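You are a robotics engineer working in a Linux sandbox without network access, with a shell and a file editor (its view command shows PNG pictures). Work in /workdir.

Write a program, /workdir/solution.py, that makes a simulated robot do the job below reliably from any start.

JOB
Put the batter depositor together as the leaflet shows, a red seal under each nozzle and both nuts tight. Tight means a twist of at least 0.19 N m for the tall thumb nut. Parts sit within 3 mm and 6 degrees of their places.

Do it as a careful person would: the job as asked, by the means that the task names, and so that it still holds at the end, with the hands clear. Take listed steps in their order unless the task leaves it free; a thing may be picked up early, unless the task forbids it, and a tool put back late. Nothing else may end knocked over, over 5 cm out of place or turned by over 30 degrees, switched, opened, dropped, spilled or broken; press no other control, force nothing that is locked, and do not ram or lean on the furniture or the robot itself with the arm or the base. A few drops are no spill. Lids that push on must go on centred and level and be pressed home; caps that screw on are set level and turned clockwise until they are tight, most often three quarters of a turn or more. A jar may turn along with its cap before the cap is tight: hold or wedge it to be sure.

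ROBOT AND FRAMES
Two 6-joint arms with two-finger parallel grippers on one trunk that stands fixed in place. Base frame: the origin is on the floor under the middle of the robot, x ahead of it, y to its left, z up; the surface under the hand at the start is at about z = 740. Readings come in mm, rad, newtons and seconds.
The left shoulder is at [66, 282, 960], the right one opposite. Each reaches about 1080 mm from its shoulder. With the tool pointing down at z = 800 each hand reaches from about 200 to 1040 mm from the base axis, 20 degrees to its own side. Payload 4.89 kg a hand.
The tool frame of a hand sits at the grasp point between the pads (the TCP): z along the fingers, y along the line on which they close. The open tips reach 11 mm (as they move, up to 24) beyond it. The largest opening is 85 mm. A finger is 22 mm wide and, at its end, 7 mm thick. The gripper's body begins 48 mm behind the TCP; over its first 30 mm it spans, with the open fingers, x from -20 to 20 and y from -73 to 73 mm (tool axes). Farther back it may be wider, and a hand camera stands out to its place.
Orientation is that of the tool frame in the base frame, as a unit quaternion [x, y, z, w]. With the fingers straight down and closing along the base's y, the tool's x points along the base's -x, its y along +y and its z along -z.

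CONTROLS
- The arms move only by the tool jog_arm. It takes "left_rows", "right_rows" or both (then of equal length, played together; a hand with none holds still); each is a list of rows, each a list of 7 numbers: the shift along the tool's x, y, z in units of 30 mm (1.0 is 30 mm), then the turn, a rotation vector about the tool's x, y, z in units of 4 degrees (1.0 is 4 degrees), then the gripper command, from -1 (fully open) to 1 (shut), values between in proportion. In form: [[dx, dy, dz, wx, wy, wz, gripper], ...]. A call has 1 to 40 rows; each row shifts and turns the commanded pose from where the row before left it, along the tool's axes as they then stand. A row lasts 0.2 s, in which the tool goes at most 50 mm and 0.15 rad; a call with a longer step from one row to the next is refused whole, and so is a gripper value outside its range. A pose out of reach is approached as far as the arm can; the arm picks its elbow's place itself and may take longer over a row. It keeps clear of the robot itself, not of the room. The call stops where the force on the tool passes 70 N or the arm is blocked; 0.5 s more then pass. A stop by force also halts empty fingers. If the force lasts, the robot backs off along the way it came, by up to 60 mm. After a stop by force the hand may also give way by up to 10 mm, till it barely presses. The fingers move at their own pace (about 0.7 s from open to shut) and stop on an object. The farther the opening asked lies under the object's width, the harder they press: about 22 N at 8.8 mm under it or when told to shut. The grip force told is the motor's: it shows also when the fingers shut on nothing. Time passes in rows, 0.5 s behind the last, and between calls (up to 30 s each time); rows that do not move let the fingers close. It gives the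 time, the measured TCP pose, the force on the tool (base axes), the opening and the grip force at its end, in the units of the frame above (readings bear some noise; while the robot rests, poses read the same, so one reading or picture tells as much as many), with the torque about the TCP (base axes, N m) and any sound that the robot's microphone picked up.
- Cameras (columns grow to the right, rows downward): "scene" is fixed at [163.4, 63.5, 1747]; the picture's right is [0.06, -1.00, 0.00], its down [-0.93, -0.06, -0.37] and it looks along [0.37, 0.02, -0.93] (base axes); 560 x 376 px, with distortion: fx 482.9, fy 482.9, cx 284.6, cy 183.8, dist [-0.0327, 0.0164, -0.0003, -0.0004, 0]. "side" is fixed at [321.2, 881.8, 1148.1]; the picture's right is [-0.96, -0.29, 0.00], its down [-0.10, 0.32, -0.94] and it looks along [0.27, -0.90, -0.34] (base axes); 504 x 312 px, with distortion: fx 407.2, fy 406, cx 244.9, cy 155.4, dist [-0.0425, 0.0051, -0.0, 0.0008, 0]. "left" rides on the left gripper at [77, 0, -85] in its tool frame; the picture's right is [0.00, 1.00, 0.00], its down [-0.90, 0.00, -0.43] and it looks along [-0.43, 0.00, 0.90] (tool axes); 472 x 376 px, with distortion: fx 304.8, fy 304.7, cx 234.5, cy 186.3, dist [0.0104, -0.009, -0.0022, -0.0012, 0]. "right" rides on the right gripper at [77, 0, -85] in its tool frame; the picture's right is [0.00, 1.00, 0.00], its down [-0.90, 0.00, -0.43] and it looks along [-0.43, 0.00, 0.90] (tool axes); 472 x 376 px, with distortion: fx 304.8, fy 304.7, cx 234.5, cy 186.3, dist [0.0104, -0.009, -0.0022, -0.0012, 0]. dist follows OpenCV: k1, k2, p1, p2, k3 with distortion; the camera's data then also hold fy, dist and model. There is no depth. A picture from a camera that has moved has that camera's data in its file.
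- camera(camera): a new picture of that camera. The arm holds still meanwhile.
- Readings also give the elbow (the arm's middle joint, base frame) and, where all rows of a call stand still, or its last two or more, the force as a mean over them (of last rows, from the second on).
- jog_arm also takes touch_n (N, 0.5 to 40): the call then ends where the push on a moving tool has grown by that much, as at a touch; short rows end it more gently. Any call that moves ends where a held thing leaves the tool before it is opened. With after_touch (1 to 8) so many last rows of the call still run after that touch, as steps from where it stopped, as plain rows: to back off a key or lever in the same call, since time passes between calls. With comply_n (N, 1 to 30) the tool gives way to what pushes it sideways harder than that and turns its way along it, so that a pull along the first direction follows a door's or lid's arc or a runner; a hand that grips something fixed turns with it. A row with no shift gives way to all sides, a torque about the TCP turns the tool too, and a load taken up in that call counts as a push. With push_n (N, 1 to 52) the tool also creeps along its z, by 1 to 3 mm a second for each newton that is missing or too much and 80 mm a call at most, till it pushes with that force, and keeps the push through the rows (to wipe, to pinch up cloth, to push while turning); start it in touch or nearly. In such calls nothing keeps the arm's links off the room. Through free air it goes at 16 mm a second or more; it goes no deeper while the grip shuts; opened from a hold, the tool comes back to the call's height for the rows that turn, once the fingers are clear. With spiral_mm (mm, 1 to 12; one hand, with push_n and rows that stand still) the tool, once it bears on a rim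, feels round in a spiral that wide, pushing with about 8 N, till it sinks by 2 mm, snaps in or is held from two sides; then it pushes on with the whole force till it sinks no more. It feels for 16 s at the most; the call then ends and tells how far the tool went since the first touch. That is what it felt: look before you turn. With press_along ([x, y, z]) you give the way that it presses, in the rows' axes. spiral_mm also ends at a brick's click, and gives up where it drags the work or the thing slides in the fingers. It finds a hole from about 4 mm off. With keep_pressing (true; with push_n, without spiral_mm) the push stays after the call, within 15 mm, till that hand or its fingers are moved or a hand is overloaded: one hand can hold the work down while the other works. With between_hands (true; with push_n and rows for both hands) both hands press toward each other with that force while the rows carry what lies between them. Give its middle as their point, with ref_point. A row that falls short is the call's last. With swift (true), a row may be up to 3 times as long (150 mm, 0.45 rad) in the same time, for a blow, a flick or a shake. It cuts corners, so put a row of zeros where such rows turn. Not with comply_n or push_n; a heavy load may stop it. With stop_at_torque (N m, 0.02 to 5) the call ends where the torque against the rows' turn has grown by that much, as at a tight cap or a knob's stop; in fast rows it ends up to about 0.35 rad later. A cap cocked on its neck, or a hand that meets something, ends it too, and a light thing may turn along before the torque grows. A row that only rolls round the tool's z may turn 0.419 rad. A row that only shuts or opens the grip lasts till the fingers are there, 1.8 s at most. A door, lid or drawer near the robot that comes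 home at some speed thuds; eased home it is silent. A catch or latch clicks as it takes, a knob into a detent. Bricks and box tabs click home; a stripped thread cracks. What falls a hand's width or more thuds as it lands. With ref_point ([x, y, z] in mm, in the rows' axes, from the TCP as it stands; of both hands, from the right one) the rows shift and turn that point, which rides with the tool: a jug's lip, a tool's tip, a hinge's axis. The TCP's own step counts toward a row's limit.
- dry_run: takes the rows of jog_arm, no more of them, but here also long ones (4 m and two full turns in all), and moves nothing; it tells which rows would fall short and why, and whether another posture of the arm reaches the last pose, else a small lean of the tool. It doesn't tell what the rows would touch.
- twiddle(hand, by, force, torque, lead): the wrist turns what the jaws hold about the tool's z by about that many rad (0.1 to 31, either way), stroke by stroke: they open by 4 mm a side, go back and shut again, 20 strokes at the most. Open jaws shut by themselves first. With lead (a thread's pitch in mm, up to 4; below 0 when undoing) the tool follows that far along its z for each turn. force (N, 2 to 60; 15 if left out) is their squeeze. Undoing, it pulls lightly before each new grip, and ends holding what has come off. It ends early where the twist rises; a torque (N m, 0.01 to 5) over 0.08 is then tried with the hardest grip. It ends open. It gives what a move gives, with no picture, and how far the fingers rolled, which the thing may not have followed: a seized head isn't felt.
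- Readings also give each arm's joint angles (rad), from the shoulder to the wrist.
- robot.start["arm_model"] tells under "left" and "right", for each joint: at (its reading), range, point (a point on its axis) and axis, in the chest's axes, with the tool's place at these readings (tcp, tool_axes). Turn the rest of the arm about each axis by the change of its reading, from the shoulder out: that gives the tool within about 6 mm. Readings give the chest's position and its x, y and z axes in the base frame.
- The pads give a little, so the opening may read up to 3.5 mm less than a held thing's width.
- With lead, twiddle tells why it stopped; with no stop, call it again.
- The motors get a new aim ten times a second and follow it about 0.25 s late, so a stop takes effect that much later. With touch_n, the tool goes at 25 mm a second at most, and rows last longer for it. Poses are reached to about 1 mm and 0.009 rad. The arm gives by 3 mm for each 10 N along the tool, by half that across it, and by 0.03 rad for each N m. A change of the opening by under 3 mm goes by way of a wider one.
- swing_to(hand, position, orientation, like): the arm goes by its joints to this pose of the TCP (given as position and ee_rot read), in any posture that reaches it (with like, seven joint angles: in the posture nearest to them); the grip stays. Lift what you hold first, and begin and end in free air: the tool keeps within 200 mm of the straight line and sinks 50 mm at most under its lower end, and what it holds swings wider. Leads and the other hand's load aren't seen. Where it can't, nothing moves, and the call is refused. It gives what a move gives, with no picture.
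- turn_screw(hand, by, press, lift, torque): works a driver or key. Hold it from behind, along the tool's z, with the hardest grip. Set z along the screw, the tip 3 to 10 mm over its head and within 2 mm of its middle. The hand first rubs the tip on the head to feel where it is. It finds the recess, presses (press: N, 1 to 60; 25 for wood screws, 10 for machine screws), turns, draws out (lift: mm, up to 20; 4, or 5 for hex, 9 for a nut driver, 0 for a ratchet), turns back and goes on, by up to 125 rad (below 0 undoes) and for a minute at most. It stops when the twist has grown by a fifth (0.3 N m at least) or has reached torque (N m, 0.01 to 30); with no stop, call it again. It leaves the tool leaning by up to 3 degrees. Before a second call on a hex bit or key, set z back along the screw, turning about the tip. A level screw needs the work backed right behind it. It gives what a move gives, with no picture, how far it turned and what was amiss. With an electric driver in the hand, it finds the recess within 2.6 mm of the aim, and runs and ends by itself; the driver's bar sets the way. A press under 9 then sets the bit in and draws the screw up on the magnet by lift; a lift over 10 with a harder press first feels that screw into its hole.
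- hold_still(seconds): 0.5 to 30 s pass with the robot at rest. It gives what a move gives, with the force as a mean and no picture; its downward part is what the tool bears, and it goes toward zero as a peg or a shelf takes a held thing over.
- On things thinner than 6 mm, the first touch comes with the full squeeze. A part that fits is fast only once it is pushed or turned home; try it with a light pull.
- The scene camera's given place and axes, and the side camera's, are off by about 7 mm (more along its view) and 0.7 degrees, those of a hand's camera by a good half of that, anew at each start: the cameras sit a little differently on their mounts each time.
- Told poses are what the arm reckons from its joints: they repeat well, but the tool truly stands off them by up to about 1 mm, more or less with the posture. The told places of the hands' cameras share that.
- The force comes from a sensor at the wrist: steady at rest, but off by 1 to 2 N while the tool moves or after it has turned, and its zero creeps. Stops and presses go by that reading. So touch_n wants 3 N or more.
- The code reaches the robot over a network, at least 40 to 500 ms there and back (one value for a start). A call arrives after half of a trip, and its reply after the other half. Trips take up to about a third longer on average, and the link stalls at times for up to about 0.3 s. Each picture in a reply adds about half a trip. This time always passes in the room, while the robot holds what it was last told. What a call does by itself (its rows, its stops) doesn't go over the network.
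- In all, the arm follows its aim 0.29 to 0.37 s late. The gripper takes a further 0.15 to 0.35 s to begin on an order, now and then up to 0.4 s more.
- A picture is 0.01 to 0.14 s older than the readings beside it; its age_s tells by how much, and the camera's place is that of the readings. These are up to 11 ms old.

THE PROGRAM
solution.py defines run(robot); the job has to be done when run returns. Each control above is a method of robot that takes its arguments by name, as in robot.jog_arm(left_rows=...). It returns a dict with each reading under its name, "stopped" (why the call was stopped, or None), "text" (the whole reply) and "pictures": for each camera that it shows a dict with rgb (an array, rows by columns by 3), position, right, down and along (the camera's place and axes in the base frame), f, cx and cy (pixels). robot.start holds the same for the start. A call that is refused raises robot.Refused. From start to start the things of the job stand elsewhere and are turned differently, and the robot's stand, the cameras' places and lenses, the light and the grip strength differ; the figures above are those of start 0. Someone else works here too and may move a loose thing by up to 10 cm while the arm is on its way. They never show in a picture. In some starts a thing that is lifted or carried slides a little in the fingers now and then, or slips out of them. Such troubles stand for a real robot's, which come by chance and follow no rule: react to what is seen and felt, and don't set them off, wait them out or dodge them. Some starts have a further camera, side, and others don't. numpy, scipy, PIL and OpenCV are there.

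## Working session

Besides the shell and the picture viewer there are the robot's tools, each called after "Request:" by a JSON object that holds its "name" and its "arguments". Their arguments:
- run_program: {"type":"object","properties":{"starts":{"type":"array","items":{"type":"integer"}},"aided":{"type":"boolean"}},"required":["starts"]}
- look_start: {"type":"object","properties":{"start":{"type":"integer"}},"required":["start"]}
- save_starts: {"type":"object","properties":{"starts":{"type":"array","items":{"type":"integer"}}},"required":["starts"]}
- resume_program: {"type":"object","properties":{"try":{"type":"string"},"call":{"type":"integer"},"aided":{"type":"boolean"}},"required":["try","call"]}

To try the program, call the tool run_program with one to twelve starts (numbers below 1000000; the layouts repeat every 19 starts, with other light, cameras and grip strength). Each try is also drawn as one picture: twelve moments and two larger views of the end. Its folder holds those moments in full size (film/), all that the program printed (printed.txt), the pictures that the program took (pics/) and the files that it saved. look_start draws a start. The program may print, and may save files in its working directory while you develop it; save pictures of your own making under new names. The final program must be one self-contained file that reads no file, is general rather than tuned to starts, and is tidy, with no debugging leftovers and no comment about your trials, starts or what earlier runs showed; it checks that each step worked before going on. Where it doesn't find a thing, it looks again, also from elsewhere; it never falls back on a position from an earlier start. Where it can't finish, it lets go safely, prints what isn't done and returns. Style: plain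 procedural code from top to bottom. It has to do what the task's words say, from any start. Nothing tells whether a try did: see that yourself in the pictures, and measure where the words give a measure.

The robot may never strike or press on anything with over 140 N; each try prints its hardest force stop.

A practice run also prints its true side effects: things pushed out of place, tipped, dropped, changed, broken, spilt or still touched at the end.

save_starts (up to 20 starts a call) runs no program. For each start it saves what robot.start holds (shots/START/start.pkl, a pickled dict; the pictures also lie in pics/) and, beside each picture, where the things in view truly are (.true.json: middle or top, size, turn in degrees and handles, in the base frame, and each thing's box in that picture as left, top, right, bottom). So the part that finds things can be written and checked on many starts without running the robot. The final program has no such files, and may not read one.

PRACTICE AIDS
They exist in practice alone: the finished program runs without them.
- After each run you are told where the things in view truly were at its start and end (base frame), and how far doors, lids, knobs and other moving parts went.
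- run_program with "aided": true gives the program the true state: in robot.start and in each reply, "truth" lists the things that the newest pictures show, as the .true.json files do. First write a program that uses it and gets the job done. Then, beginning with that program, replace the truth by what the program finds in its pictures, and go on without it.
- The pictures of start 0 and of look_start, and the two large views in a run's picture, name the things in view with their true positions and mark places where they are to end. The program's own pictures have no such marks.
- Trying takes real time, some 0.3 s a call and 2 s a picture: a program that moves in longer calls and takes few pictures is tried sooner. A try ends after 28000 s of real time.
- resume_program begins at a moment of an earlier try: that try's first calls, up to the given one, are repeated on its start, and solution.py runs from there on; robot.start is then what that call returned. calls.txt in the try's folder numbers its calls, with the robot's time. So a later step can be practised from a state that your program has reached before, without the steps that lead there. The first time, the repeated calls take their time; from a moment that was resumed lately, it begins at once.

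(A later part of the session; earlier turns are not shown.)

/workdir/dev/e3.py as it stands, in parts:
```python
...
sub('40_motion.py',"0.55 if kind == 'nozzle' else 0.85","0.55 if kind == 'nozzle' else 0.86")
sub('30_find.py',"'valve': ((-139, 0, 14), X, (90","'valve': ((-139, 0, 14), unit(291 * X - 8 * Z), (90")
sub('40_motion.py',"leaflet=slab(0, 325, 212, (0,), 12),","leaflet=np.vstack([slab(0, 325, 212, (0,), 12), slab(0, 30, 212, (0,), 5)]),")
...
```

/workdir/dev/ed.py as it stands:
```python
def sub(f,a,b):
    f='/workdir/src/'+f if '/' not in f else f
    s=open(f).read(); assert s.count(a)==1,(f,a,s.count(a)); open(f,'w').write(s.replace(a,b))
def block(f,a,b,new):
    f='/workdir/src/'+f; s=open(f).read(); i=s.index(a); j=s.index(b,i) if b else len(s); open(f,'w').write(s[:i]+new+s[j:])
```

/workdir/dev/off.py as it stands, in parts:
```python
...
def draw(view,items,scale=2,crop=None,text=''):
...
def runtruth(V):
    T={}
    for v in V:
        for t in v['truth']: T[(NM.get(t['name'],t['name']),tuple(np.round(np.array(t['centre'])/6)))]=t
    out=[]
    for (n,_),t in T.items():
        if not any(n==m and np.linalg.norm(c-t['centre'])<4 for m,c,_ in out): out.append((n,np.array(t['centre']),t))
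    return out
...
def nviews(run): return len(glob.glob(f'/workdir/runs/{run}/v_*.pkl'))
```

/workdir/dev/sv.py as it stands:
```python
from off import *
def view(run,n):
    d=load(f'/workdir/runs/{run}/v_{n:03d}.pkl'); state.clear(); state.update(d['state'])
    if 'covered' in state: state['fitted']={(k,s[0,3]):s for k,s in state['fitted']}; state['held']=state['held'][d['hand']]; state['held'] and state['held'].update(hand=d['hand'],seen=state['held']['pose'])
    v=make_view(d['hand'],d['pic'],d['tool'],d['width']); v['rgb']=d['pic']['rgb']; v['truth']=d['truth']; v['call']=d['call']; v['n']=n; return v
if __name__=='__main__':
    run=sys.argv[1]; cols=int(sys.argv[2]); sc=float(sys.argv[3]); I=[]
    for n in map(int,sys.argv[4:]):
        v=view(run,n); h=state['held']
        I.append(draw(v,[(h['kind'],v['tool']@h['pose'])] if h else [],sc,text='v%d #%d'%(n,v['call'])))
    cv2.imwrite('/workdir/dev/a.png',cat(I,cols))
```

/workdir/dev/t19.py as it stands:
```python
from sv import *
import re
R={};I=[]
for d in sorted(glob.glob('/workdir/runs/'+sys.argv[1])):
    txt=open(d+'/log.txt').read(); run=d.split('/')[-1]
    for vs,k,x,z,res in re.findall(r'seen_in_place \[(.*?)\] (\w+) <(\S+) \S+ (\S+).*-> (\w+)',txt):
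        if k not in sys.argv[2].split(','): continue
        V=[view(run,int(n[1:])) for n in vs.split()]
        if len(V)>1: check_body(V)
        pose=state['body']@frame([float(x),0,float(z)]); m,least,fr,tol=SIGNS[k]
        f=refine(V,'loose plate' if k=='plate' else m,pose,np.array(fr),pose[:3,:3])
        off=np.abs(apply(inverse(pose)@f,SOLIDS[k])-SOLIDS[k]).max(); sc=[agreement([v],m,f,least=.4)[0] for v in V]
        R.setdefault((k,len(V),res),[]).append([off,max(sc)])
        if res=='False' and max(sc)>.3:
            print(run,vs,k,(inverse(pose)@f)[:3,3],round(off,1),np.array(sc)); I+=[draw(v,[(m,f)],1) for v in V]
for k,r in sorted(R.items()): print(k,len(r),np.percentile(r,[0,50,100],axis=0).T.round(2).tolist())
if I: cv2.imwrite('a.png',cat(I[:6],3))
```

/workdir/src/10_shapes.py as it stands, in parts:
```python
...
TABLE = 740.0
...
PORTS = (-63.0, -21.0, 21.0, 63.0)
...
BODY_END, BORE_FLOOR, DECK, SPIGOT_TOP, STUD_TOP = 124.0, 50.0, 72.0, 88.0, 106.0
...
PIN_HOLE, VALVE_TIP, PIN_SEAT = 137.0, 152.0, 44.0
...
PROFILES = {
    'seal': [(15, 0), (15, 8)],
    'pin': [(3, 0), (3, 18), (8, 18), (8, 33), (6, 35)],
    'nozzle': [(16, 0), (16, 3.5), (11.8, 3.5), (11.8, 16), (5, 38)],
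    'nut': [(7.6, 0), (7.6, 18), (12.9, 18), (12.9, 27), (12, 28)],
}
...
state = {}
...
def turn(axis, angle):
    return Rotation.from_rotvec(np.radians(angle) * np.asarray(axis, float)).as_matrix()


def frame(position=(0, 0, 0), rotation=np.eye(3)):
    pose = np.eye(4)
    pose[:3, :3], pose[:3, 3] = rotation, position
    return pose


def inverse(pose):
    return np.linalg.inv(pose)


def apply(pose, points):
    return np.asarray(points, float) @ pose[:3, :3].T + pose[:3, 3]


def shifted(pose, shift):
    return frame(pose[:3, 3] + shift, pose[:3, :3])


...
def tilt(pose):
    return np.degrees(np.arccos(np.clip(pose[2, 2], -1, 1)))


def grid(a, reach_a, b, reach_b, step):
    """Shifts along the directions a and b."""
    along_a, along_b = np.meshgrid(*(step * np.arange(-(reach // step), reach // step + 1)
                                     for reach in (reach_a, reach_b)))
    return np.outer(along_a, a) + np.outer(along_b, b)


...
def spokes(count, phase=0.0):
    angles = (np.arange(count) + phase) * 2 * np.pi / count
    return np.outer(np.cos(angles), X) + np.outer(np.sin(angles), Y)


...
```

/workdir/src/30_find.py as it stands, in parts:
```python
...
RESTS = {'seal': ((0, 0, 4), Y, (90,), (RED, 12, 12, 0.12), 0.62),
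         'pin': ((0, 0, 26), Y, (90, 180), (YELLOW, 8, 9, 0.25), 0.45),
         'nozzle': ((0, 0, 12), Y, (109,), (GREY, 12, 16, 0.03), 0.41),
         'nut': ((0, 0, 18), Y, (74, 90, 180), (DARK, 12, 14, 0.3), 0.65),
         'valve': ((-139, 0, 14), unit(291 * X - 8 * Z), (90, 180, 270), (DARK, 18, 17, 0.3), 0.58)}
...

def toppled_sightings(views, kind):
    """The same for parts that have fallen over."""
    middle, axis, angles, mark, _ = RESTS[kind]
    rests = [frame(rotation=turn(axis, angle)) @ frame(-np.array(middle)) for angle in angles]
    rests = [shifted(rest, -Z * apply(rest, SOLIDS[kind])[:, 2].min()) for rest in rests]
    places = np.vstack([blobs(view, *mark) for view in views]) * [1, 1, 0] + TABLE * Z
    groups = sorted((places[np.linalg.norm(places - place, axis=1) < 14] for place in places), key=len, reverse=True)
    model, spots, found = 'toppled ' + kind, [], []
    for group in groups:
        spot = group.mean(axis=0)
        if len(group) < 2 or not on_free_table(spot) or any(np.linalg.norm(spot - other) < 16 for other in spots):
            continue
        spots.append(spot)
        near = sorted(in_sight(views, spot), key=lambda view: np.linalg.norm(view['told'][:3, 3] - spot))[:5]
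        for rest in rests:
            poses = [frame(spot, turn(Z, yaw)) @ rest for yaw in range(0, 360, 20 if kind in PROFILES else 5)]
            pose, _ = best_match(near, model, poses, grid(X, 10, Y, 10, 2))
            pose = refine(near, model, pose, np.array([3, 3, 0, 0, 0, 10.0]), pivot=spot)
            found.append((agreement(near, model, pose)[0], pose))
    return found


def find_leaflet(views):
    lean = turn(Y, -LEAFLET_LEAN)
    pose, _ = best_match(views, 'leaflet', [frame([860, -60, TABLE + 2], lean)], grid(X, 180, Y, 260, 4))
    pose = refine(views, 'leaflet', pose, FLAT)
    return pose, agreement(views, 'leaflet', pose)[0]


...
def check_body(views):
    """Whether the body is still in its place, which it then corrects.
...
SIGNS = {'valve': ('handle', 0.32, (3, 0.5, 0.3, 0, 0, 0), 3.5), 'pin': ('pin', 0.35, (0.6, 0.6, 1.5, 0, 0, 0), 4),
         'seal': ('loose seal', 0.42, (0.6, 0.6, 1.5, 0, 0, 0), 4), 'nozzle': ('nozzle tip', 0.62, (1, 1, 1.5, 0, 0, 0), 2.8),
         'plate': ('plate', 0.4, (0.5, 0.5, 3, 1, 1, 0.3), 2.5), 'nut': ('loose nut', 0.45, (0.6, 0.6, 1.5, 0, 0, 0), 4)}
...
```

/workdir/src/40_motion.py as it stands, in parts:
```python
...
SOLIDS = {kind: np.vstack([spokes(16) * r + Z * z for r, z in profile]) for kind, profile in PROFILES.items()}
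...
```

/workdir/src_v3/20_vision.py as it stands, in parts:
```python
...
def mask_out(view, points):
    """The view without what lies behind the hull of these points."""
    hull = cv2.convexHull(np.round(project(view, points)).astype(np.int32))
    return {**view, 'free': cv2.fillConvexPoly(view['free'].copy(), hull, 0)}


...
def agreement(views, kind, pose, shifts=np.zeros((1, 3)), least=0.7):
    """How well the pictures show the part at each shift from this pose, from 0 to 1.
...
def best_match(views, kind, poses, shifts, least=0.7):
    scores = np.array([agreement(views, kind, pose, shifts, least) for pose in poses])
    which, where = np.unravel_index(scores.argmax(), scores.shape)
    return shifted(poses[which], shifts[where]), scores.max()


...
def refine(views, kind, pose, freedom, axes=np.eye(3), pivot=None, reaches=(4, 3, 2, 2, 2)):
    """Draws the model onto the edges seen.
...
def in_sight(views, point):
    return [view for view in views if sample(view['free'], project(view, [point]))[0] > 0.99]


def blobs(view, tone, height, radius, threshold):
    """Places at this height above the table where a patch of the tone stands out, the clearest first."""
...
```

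```bash
cd /workdir/dev; cat > vv.py <<'E'
from sv import *
I=[]
for a in sys.argv[3:]:
    run,ns=a.split(':')
    for n in ns.split(','):
        n=int(n); v=view(run,n%nviews(run)); h=state['held']
        I.append(draw(v,[('loose '+h['kind'],v['tool']@h['pose'])] if h else [],float(sys.argv[2]),text='%s v%d #%d'%(run[-3:],v['n'],v['call'])))
cv2.imwrite('/workdir/dev/a.png',cat(I,int(sys.argv[1])))
E
python3 vv.py 3 1 019_start57:-2,57 019_start58:-2 019_start61:65 019_start62:-2,29 019_start64:45,62,79
cat > L.sh <<'E'
awk -v a=$2 -v b=$3 '{s=$1; sub(/#/,"",s); if (s+0>=a && s+0<=b) print}' /workdir/runs/$1/log.txt | sed -E 's/ T \[[^]]*\]//; s/ t [0-9.]+ / /; s/^ +//' | cut -c1-${4:-190}
E
sh L.sh 019_start62 68 84; sh L.sh 019_start57 158 170; sh L.sh 019_start58 196 208
```

```text
#68 TRUTH slide valve [698.0, -86.0, 885.0] -91.00 tilt 0
#68 seen_in_hand v29 -> <-30.0 0.0 25.3 y-0.0 z(0.4 -0.0)v>
#68 check_body [v29] -> True
#68 sight_seat  <0.0 0.0 50.0 y0.0 z(0.0 0.0)> [-60 50 80] -> <748.7 -54.8 816.0 y88.8 z(-0.0 -0.4)v>
#69 ~  r 16  <743.7 -345.7 816.4 y88.7 z(-0.2 -0.4)v> F [-2.2, -0.4, -1.6] w 14.0 20.3 
#70 ~  r 2  <741.7 -338.8 815.6 y89.1 z(0.2 -0.0)v> F [-2.1, -0.6, -1.8] w 14.0 20.9 
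#71 +  r 9 {'touch_n': 4} <743.7 -315.5 816.2 y88.7 z(0.1 -0.7)v> F [-0.2, -0.1, -1.1] w 14.0 20.3 
#72 +  r 27 {'touch_n': 7} <745.1 -271.4 817.4 y88.8 z(-0.2 -0.4)v> F [-0.3, 4.7, 0.5] w 14.0 21.2 stopped in row 10 (right hand): TOUCH
#73 +  r 15 {'touch_n': 15} <741.0 -353.6 815.0 y88.9 z(0.2 -0.0)v> F [-0.6, 0.6, -0.7] w 14.0 20.5 
#73 ! slide_valve_in RuntimeError('the valve binds in the bore')
#73 > take_stock  valve
#74 + hold_still r 0 {'seconds': 1.0} <740.9 -353.4 814.9 y88.9 z(0.2 -0.0)v> F [-0.2, 0.7, -0.8] w 14.0 20.7 
#74 > inspect_body 
#75 ~  r 24  <710.0 -87.3 985.0 y-1.3 z(0.5 23.8)v> F [2.3, -0.2, 0.8] w 14.0 20.7 
#76 TRUTH slide valve [739.0, -82.0, 972.0] 178.00 tilt 24
#77 ~  r 10  <670.6 -23.8 982.9 y-1.1 z(15.1 -0.4)v> F [3.2, 0.1, 0.5] w 14.0 21.0 
#78 TRUTH slide valve [702.0, -25.0, 977.0] 179.00 tilt 16
#79 ~  r 10  <711.1 40.6 985.9 y-1.4 z(-0.6 -23.9)v> F [2.7, 1.3, -1.3] w 14.0 20.6 
#80 TRUTH slide valve [740.0, 33.0, 971.0] 179.00 tilt 24
#80 check_body [v30 v31 v32] -> True
#80 < inspect_body [v30 v31 v32]
#80 > slide_valve_in  <0.0 0.0 50.0 y0.0 z(0.0 0.0)>
#81 ~  r 20  <697.8 -114.7 895.6 y88.5 z(-0.1 -0.6)v> F [0.7, 0.3, -1.0] w 14.0 20.6 
#82 TRUTH slide valve [699.0, -86.0, 879.0] -91.00 tilt 1
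#82 seen_in_hand v33 -> <-30.2 0.5 29.6 y-0.0 z(1.9 -0.0)v>
#82 check_body [v33] -> True
#82 sight_seat  <0.0 0.0 50.0 y0.0 z(0.0 0.0)> [-60 50 80] -> <749.1 -54.4 821.0 y88.8 z(-0.0 -1.9)v>
#83 ~  r 16  <744.8 -344.9 820.7 y88.9 z(0.1 -1.9)v> F [0.5, -0.2, -0.8] w 14.0 20.7 
#84 ~  r 2  <743.2 -338.2 820.7 y88.9 z(0.1 -1.9)v> F [0.1, -0.1, -1.3] w 14.0 20.9 
#158 check_body [v53 v54 v55] -> True
#158 < inspect_body [v53 v54 v55]
#158 seen_in_place [v53 v54 v55] seal <-63.0 0.0 72.0 y0.0 z(0.0 0.0)> -> True
#158 seen_in_place [v53 v54 v55] seal <-21.0 0.0 72.0 y0.0 z(0.0 0.0)> -> False
#158 seen_in_place [v53 v54 v55] seal <21.0 0.0 72.0 y0.0 z(0.0 0.0)> -> False
#158 seen_in_place [v53 v54 v55] seal <63.0 0.0 72.0 y0.0 z(0.0 0.0)> -> False
#158 find_things [v41 v42 v43 v44 v45 v46 v47 v48 v49 v50 v51 v52] -> [leaflet<783.4 -2.5 742.0 y-0.0 z(-55.0 0.0)> plate<501.6 189.0 740.0 y-88.8 z(0.0 0.0)> block<730.3 245.8 740.0 y0.7 z(
#158 > pick  seal <-21.0 0.0 72.0 y0.0 z(0.0 0.0)>
#159 ~  l 24  <526.3 347.1 810.2 y-90.1 z(0.0 0.0)v> F [-1.0, -0.7, 0.8] w 44.4 0.1 
#160 locate v56 seal <526.8 345.7 740.0 y-0.0 z(0.0 0.0)> -> [<527.8 345.9 740.0 y-0.0 z(0.0 0.0)> 0.99]
#161 ~  l 2  <527.7 345.7 801.0 y-90.1 z(0.0 0.0)v> F [-0.3, -1.1, 0.9] w 44.4 0.0 
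#162 +  l 9 {'touch_n': 6} <528.3 345.4 764.9 y-90.1 z(0.0 0.0)v> F [-0.5, -0.4, 0.0] w 44.4 0.1 
#163 ~  l 2  <528.2 345.4 764.8 y-90.1 z(0.0 0.0)v> F [-0.3, -0.2, 0.3] w 29.9 42.9 
#163 > lower_onto  <-21.0 0.0 72.0 y-89.9 z(0.0 0.0)>
#164 ~  l 20  <605.0 62.9 893.4 y-87.2 z(-0.0 0.2)v> F [-0.4, 0.2, -0.6] w 29.9 42.6 
#165 TRUTH red seal [605.0, 63.0, 874.0] 91.00 tilt 3
#165 seen_in_hand v57 -> <0.5 0.0 24.8 y-90.1 z(0.0 0.0)v>
#165 check_body [v57] -> True
#165 sight_seat  <-21.0 0.0 72.0 y-89.9 z(0.0 0.0)> [0 0 58] -> <604.2 62.6 836.4 y-87.3 z(0.0 0.0)v>
#166 ~  l 3  <604.0 62.4 860.4 y-87.2 z(-0.0 0.2)v> F [-0.9, 0.1, 0.3] w 29.9 43.1 
#167 +  l 13 {'touch_n': 5} <603.7 62.2 859.9 y-87.2 z(-0.3 -0.3)v> F [-1.3, -0.4, 0.9] w 29.9 42.9 stopped in row 3 (left hand): TOUCH
#168 +  l 3 {'push_n': 8, 'spiral_mm': 3.5} <600.9 62.8 851.9 y-87.7 z(0.2 -0.2)v> F [-0.5, 0.8, 1.2] w 29.9 42.4 the left tool went since the first touch: [-2.9, 0.3, -7.7] | stopped in row
#169 +  l 3 {'push_n': 8, 'spiral_mm': 5.6000000000000005} <602.5 62.3 843.6 y-87.8 z(1.9 0.6)v> F [0.6, 0.4, 0.9] w 29.9 42.7 the left tool went since the first touch: [1.7, -0.3, -8.3] | s
#170 ~  l 2  <602.7 62.2 871.5 y-87.7 z(1.8 0.5)v> F [-0.4, 0.2, -0.7] w 29.9 42.6 
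#170 ! lower_onto RuntimeError('the seal does not go onto its seat')
#170 > take_stock  seal
#196 ~  l 2  <609.9 -38.9 836.5 y-87.4 z(-0.4 0.2)v> F [0.1, -0.7, 0.3] w 42.5 0.0 
#197 ~  l 5  <609.7 -38.9 885.8 y-87.4 z(-0.4 0.2)v> F [0.2, -0.1, -0.8] w 42.5 0.1 
#198 TRUTH red seal [610.0, -39.0, 816.0] 130.00 tilt 0
#198 seen_in_place [v71] seal <-63.0 0.0 72.0 y0.0 z(0.0 0.0)> -> True
#198 > pick  seal <-21.0 0.0 72.0 y0.0 z(0.0 0.0)>
#199 ~  l 16  <497.7 252.5 810.1 y-60.1 z(0.1 -0.1)v> F [0.5, 0.7, -0.9] w 44.4 0.1 
#200 locate v72 seal <496.6 253.1 740.0 y-0.0 z(0.0 0.0)> -> [<496.7 253.9 740.0 y-0.0 z(0.0 0.0)> 0.99]
#201 ~  l 2  <496.3 254.0 800.7 y-60.1 z(0.1 -0.1)v> F [0.6, 0.6, -0.8] w 44.4 0.0 
#202 +  l 8 {'touch_n': 6} <496.2 254.2 765.1 y-60.1 z(0.2 -0.1)v> F [0.2, 0.4, 0.2] w 44.4 0.0 
#203 ~  l 2  <495.9 254.2 764.9 y-59.8 z(-0.1 -0.2)v> F [0.4, 0.2, -0.1] w 29.3 44.4 
#203 > lower_onto  <-21.0 0.0 72.0 y-120.2 z(0.0 0.0)>
#204 ~  l 18  <608.8 2.5 892.3 y-87.2 z(-0.2 -0.0)v> F [-0.1, -0.7, 0.8] w 29.3 44.8 
#205 TRUTH red seal [608.0, 3.0, 873.0] -13.00 tilt 1
#205 seen_in_hand v73 -> <-0.7 0.0 24.9 y-59.8 z(-0.1 -0.0)v>
#205 check_body [v73] -> True
#205 sight_seat  <-21.0 0.0 72.0 y-120.2 z(0.0 0.0)> [0 0 58] -> <608.5 3.1 836.1 y-87.4 z(0.0 -0.1)v>
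#206 ~  l 3  <608.2 3.2 861.0 y-87.2 z(0.2 0.1)v> F [-1.0, -0.7, 2.4] w 29.3 45.2 
#207 +  l 13 {'touch_n': 5} <608.4 2.8 860.7 y-87.7 z(-0.2 -0.1)v> F [0.1, -0.3, 1.3] w 29.3 44.8 stopped in row 3 (left hand): TOUCH
#208 +  l 3 {'push_n': 8, 'spiral_mm': 3.5} <609.9 2.5 859.9 y-86.3 z(-0.2 -0.2)v> F [-1.4, 0.6, 7.8] w 29.3 44.6 the left tool went since the first touch: [1.3, -0.5, -0.6]
```

View /workdir/dev/a.png

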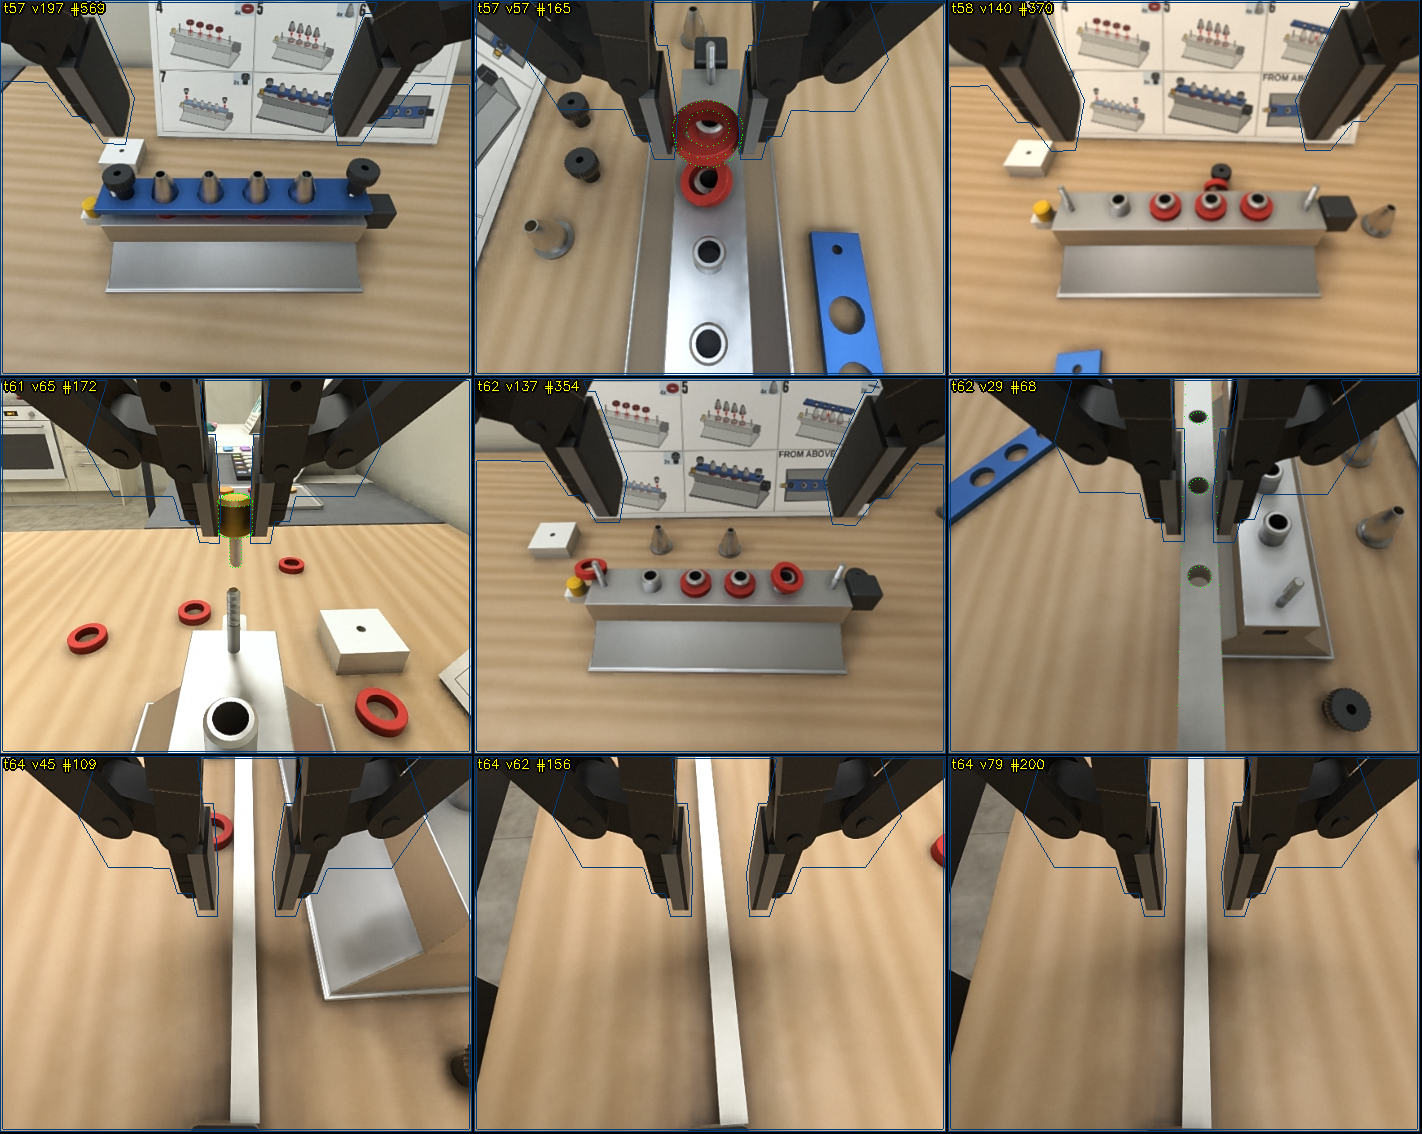

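```bash
cd /workdir/dev; sh L.sh 019_start64 108 122 | grep -v "find_th"; sh L.sh 019_start64 156 165| grep -v "find_th"; sh L.sh 019_start64 200 210; grep "TRUTH slide" ../runs/019_start64/log.txt; cat ../runs/01[5689]*/log.txt | grep -oP "locate v\d+ \K.*" | sed -E 's/ <.* ([0-9.-]+)\]/:\1/' | python3 -c "
import sys,numpy as np
R={}
for l in sys.stdin: k,s=l.split(':'); R.setdefault(k,[]).append(float(s))
for k,r in R.items(): print(k,len(r),sorted(r)[:14])"; ls ../runs/019_start64/film; python3 t19.py '01[89]*' seal | tail -8
```

```text
#108 ~  r 23  <515.2 -25.7 815.0 y85.2 z(0.0 0.0)v> F [0.5, 0.0, 0.0] w 26.7 0.1 
#109 locate v45 toppled valve <522.2 5.2 751.2 y85.5 z(-85.5 4.5)> -> [<523.5 3.3 751.2 y85.0 z(-85.0 5.0)> 0.87]
#110 ~  r 2  <514.9 -25.8 808.0 y85.2 z(0.0 0.0)v> F [0.1, -0.4, 0.1] w 26.7 0.0 
#111 +  r 9 {'touch_n': 6} <515.6 -26.4 772.5 y84.8 z(0.0 0.0)v> F [-0.2, 0.7, 0.2] w 26.7 0.1 
#112 ~  r 2  <515.7 -26.4 772.6 y84.8 z(0.0 0.0)v> F [-0.3, 0.5, 0.1] w 11.9 27.3 
#112 > set_down 
#113 ~  r 21  <354.7 1.7 809.7 y89.7 z(-54.9 0.7)v> F [-0.4, -0.6, -1.6] w 11.9 26.8 
#114 +  r 13 {'touch_n': 4} <354.8 0.9 775.0 y90.2 z(-54.9 0.3)v> F [0.3, 0.1, -0.5] w 11.9 26.6 
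#115 ~  r 2  <354.9 0.8 775.0 y90.2 z(-54.8 0.6)v> F [0.3, 0.2, 0.0] w 25.5 0.1 
#116 ~  r 5  <396.8 0.5 803.8 y90.2 z(-54.8 0.6)v> F [-0.3, 0.4, -0.3] w 25.5 0.0 
#116 > take_stock  valve
#117 + hold_still r 0 {'seconds': 1.0} <396.6 0.6 803.8 y90.2 z(-54.8 0.6)v> F [0.0, 0.8, -0.5] w 25.5 0.1 
#117 > survey 
#118 ~  r 26  <380.9 -499.2 1072.5 y-0.1 z(-0.1 -0.3)v> F [1.4, 1.3, -0.3] w 25.2 0.1 
#119 ~  l 16  <449.5 15.2 1057.9 y0.2 z(-14.8 -0.0)v> F [1.0, -0.1, -0.6] w 85.3 0.1 
#120 TRUTH slide valve [319.0, 34.0, 750.0] -91.00 tilt 90
#121 ~  l 10  <637.5 15.6 1057.6 y0.1 z(-14.8 -0.0)v> F [0.4, 0.1, -0.7] w 85.3 0.1 
#156 locate v62 toppled valve <327.7 33.3 761.1 y-94.7 z(-0.3 -3.1)v> -> [<321.9 33.5 761.1 y-94.2 z(-0.2 -3.1)v> 0.53]
#157 ~  r 2  <320.1 3.9 813.6 y85.6 z(-0.2 0.0)v> F [0.7, 1.5, 0.5] w 26.7 0.1 
#158 +  r 9 {'touch_n': 6} <320.1 2.1 775.9 y85.6 z(-0.2 0.0)v> F [-0.1, -0.2, -0.2] w 26.7 0.1 
#159 ~  r 2  <320.0 2.2 775.9 y86.1 z(-0.2 0.0)v> F [-0.1, -0.1, 1.0] w 11.9 26.5 
#159 > set_down 
#160 +  r 21  <327.7 0.6 850.4 y86.8 z(-10.1 0.4)v> F [0.6, 0.0, -0.8] w 0.0 21.5 stopped in row 10 (right hand): the held thing left the tool
#160 ! set_down RuntimeError('the grip on the valve is lost')
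#160 > take_stock  valve
#161 + hold_still r 0 {'seconds': 1.0} <326.0 0.8 850.4 y86.9 z(-10.1 0.4)v> F [-0.1, -0.1, -0.6] w 0.0 21.6 
#161 > survey 
#162 ~  r 22  <378.9 -499.7 1070.3 y-0.2 z(0.0 0.0)v> F [0.8, 0.1, -1.2] w 0.0 22.3 
#163 ~  l 16  <491.7 58.8 1057.4 y-0.2 z(-14.7 0.1)v> F [0.2, -0.2, -0.7] w 85.3 0.0 
#164 TRUTH slide valve [320.0, 36.0, 750.0] -94.00 tilt 90
#165 ~  l 10  <682.6 61.2 1057.2 y0.3 z(-15.3 0.1)v> F [0.4, 0.6, -0.7] w 85.3 0.1 
#200 locate v79 toppled valve <332.4 35.2 751.2 y86.7 z(-86.7 3.3)> -> [<334.0 34.1 751.2 y86.0 z(-86.0 4.0)> 0.79]
#201 ~  r 2  <325.8 4.2 807.5 y86.3 z(-0.3 0.0)v> F [0.2, 0.2, 0.4] w 27.3 0.0 
#202 +  r 8 {'touch_n': 6} <325.6 5.7 771.5 y85.8 z(0.1 0.1)v> F [-0.2, -0.1, -0.4] w 27.3 0.0 
#203 ~  r 2  <325.6 5.7 771.5 y85.8 z(0.2 -0.0)v> F [-0.4, 0.1, 1.7] w 11.9 26.5 
#203 > set_down 
#204 ~  r 21  <355.0 -5.0 811.5 y90.1 z(-55.1 0.6)v> F [-0.9, -0.3, -1.2] w 11.9 26.5 
#205 +  r 14 {'touch_n': 4} <354.9 -4.2 774.7 y90.1 z(-55.1 0.6)v> F [0.1, 0.1, -1.3] w 11.9 27.1 
#206 ~  r 2  <355.0 -4.3 775.2 y90.1 z(-55.1 0.6)v> F [0.3, 0.2, -0.5] w 25.2 0.1 
#207 ~  r 5  <395.9 -4.9 804.1 y90.1 z(-55.1 0.6)v> F [0.2, -0.1, -0.9] w 25.5 0.1 
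#208 ~  r 26  <378.2 -499.2 1072.4 y0.0 z(0.1 -0.2)v> F [1.3, 0.6, -0.5] w 25.2 0.2 
#208 cpu 503.25
  #73 TRUTH slide valve [510.0, 6.0, 754.0] -95.00 tilt 90
  #120 TRUTH slide valve [319.0, 34.0, 750.0] -91.00 tilt 90
  #164 TRUTH slide valve [320.0, 36.0, 750.0] -94.00 tilt 90
valve 32 [0.02, 0.91, 0.92, 0.92, 0.92, 0.92, 0.93, 0.94, 0.94, 0.94, 0.95, 0.95, 0.95, 0.96]
pin 29 [0.93, 0.95, 0.96, 0.96, 0.97, 0.97, 0.97, 0.97, 0.97, 0.97, 0.97, 0.97, 0.97, 0.97]
pin hole 30 [0.58, 0.58, 0.97, 0.98, 0.98, 0.99, 0.99, 0.99, 0.99, 0.99, 0.99, 0.99, 0.99, 0.99]
seal 120 [0.0, 0.0, 0.0, 0.0, 0.99, 0.99, 0.99, 0.99, 0.99, 0.99, 0.99, 0.99, 0.99, 0.99]
nozzle 112 [0.09, 0.16, 0.2, 0.39, 0.4, 0.41, 0.42, 0.43, 0.43, 0.43, 0.78, 0.8, 0.85, 0.88]
plate 25 [0.85, 0.9, 0.91, 0.91, 0.92, 0.93, 0.93, 0.94, 0.95, 0.97, 0.97, 0.97, 0.98, 0.98]
nut 43 [0.81, 0.82, 0.85, 0.86, 0.86, 0.86, 0.86, 0.86, 0.87, 0.87, 0.87, 0.87, 0.87, 0.87]
toppled nut 4 [0.52, 0.52, 0.93, 0.97]
toppled pin 2 [0.68, 0.71]
toppled valve 3 [0.53, 0.79, 0.87]
00_0s.png
01_18s.png
02_41s.png
03_61s.png
04_91s.png
05_109s.png
06_176s.png
07_208s.png
08_307s.png
09_363s.png
10_474s.png
11_558s.png
019_start57 v53 v54 v55 seal [-0.09 -0.53  1.43] 1.4 [0.3  0.23 0.32]
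019_start57 v77 v78 v79 seal [-0.31 -0.12 -0.69] 0.7 [0.18 0.21 0.32]
019_start58 v66 v67 v68 seal [-0.47 -0.22  0.98] 1.0 [0.24 0.21 0.3 ]
019_start58 v124 v125 v126 seal [-0.23 -0.1   0.61] 0.6 [0.17 0.18 0.31]
('seal', 1, 'True') 43 [[0.04, 0.25, 0.62], [0.67, 0.87, 0.92]]
('seal', 3, 'False') 32 [[0.32, 0.78, 1.78], [0.2, 0.28, 0.32]]
('seal', 3, 'True') 40 [[0.14, 0.44, 2.36], [0.44, 0.83, 0.9]]
```

```bash
cd /workdir/dev; python3 - <<'E'
from ed import *
block('30_find.py','def toppled_sightings','def find_leaflet','''def meeting_places(places):
    """The spots where two or more of these places fall together."""
    spots = []
    for group in sorted((places[np.linalg.norm(places - place, axis=1) < 14] for place in places), key=len, reverse=True):
        if len(group) > 1 and all(np.linalg.norm(group.mean(axis=0) - spot) > 16 for spot in spots):
            spots.append(group.mean(axis=0))
    return spots


def toppled_sightings(views, kind):
    """The same for parts that have fallen over on the table."""
    middle, axis, angles, mark, _ = RESTS[kind]
    rests = [frame(rotation=turn(axis, angle)) @ frame(-np.array(middle)) for angle in angles]
    rests = [shifted(rest, -Z * apply(rest, SOLIDS[kind])[:, 2].min()) for rest in rests]
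    places = np.vstack([blobs(view, *mark) for view in views]) * [1, 1, 0] + TABLE * Z
    model, found = 'toppled ' + kind, []
    for spot, rest in itertools.product(filter(on_free_table, meeting_places(places)), rests):
        near = sorted(in_sight(views, spot), key=lambda view: np.linalg.norm(view['told'][:3, 3] - spot))[:5]
        poses = [frame(spot, turn(Z, yaw)) @ rest for yaw in range(0, 360, 20 if kind in PROFILES else 5)]
        pose, _ = best_match(near, model, poses, grid(X, 10, Y, 10, 2))
        pose = refine(near, model, pose, np.array([3, 3, 0, 0, 0, 10.0]), pivot=spot)
        found.append((agreement(near, model, pose)[0], pose))
    return found


def deck_sightings(views, kind):
    """The same for round parts that have come to rest on top of the body, at any slant."""
    middle, _, _, (tone, _, *patch), _ = RESTS[kind]
    for seat in [seat for (part, _), seat in state['fitted'].items() if part == kind]:
        views = [mask_out(view, apply(state['body'] @ seat, SOLIDS[kind])) for view in views]
    places = np.vstack([blobs(view, tone, DECK + height, *patch) for view in views for height in (6, 22, 38)])
    places = places[np.all(np.abs(apply(inverse(state['body']), places)[:, :2]) < (VALVE_TIP, 26), axis=1)]
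    ports = [apply(state['body'], [x, 0, SPIGOT_TOP + middle[2] - 3]) for x in PORTS if ('nozzle', x) not in state['fitted']]
    slants = [turn(way, angle) for angle in range(0, 181, 18) for way in spokes(1 + int(18 * np.sin(np.radians(angle))))]
    cube = np.array(list(itertools.product(range(-3, 4), repeat=3)), float)
    model, found = 'toppled ' + kind, []
    for spot in meeting_places(places) + ports:
        rough = [best_match(views, model, [frame(spot, slant) @ frame(-np.array(middle))], 3 * cube) for slant in slants]
        pose, _ = best_match(views, model, [pose for pose, _ in sorted(rough, key=lambda item: -item[1])[:20]], cube)
        pose = refine(views, model, pose, np.array([2, 2, 2, 8, 8, 8.0]), pivot=apply(pose, middle))
        found.append((agreement(views, model, pose)[0], pose))
    return found


''')
sub('30_find.py',"('loose seal', 0.42, (0.6, 0.6, 1.5, 0, 0, 0), 4)","('loose seal', 0.55, (0.6, 0.6, 1.5, 0, 0, 0), 2)")
E
cat > t20.py <<'E'
from sv import *
CZ={'seal':(0,0,4),'pin':(0,0,17.5),'nozzle':(0,0,19),'nut':(0,0,14)}
I=[]
for a in sys.argv[1:]:
    run,n,kind=a.split(':'); n=int(n)%nviews(run); V=[view(run,n+k) for k in range(3)]; check_body(V); T=runtruth(V)
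    if run=='019_start62': state['fitted'].pop(('seal',-63.0),0)
    t0=time.time(); R=sorted(deck_sightings(V,kind),key=lambda x:-x[0])
    def tt(p):
        c=apply(p,CZ[kind]); d,t,n=min([(np.linalg.norm(q-c),t['tilt'],n) for n,q,t in T]); return (f"T{t}e{d:.0f}" if n==kind else n[:6]) if d<30 else 'X'
    print(a,[(t['tilt'],int(c[2])) for n,c,t in T if n==kind and c[2]>790],'t%.0f'%(time.time()-t0),' '.join(f"{tilt(p):.0f}:{s:.2f}[{tt(p)}]" for s,p in R[:6]))
E
grep -h "seen_in_place \[v[0-9]* .*nozzle <63" ../runs/019_start{59,63}/log.txt | head; python3 t20.py 019_start57:-3:nut 019_start57:53:seal 019_start58:66:seal 019_start57:77:seal > o1 & python3 t20.py 019_start62:-3:seal 019_start58:-3:seal 019_start58:-3:nozzle 019_start58:-3:pin 019_start58:-3:nut; wait; cat o1
```

```text
 #230 seen_in_place [v77 v78 v79] nozzle <63.0 0.0 80.0 y0.0 z(0.0 0.0)> -> True
#323 seen_in_place [v102 v103 v104] nozzle <63.0 0.0 80.0 y0.0 z(0.0 0.0)> -> True
 #241 seen_in_place [v78 v79 v80] nozzle <63.0 0.0 80.0 y0.0 z(0.0 0.0)> -> True
 #322 seen_in_place [v104 v105 v106] nozzle <63.0 0.0 80.0 y0.0 z(0.0 0.0)> -> True
 #360 seen_in_place [v119 v120 v121] nozzle <63.0 0.0 80.0 y0.0 z(0.0 0.0)> -> True
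#539 seen_in_place [v179 v180 v181] nozzle <63.0 0.0 80.0 y0.0 z(0.0 0.0)> -> True
019_start62:-3:seal [(0, 816), (0, 816), (19, 820), (18, 827)] t55 18:0.89[T18e1] 18:0.89[T18e1] 162:0.89[T18e1] 161:0.69[T19e1] 27:0.67[T18e5] 19:0.67[T19e2]
019_start58:-3:seal [(0, 816), (0, 816), (0, 816)] t33 0:0.70[T0e1] 144:0.56[T0e2] 18:0.54[T0e5] 0:0.50[T0e1] 144:0.47[T0e1] 18:0.33[T0e5]
019_start58:-3:nozzle [] t114 147:0.53[seal] 39:0.50[X] 20:0.49[seal] 20:0.49[seal] 160:0.48[X] 20:0.48[seal]
019_start58:-3:pin [(0, 801)] t26 38:0.26[T0e9] 36:0.20[X] 33:0.19[seal] 67:0.15[X] 32:0.15[seal] 86:0.13[X]
019_start58:-3:nut [] t53 146:0.65[seal] 142:0.64[seal] 145:0.61[seal] 4:0.55[seal] 21:0.52[seal] 156:0.44[seal]
019_start57:-3:nut [(0, 852), (0, 846)] t71 1:0.95[T0e1] 1:0.94[T0e1] 166:0.68[T0e4] 34:0.60[T0e30] 125:0.56[seal] 147:0.55[nozzle]
019_start57:53:seal [(27, 827), (0, 816)] t32 153:0.84[T27e1] 153:0.84[T27e1] 153:0.84[T27e1] 0:0.58[T0e3] 75:0.45[T27e17] 71:0.30[T0e9]
019_start58:66:seal [(47, 825)] t27 133:0.84[T47e1] 132:0.84[T47e2] 132:0.83[T47e2] 96:0.47[T47e14] 35:0.31[valve] 42:0.27[X]
019_start57:77:seal [(0, 816), (0, 816)] t31 2:0.77[T0e1] 178:0.77[T0e1] 25:0.70[T0e2] 0:0.55[T0e2] 144:0.50[T0e12] 142:0.30[X]
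```

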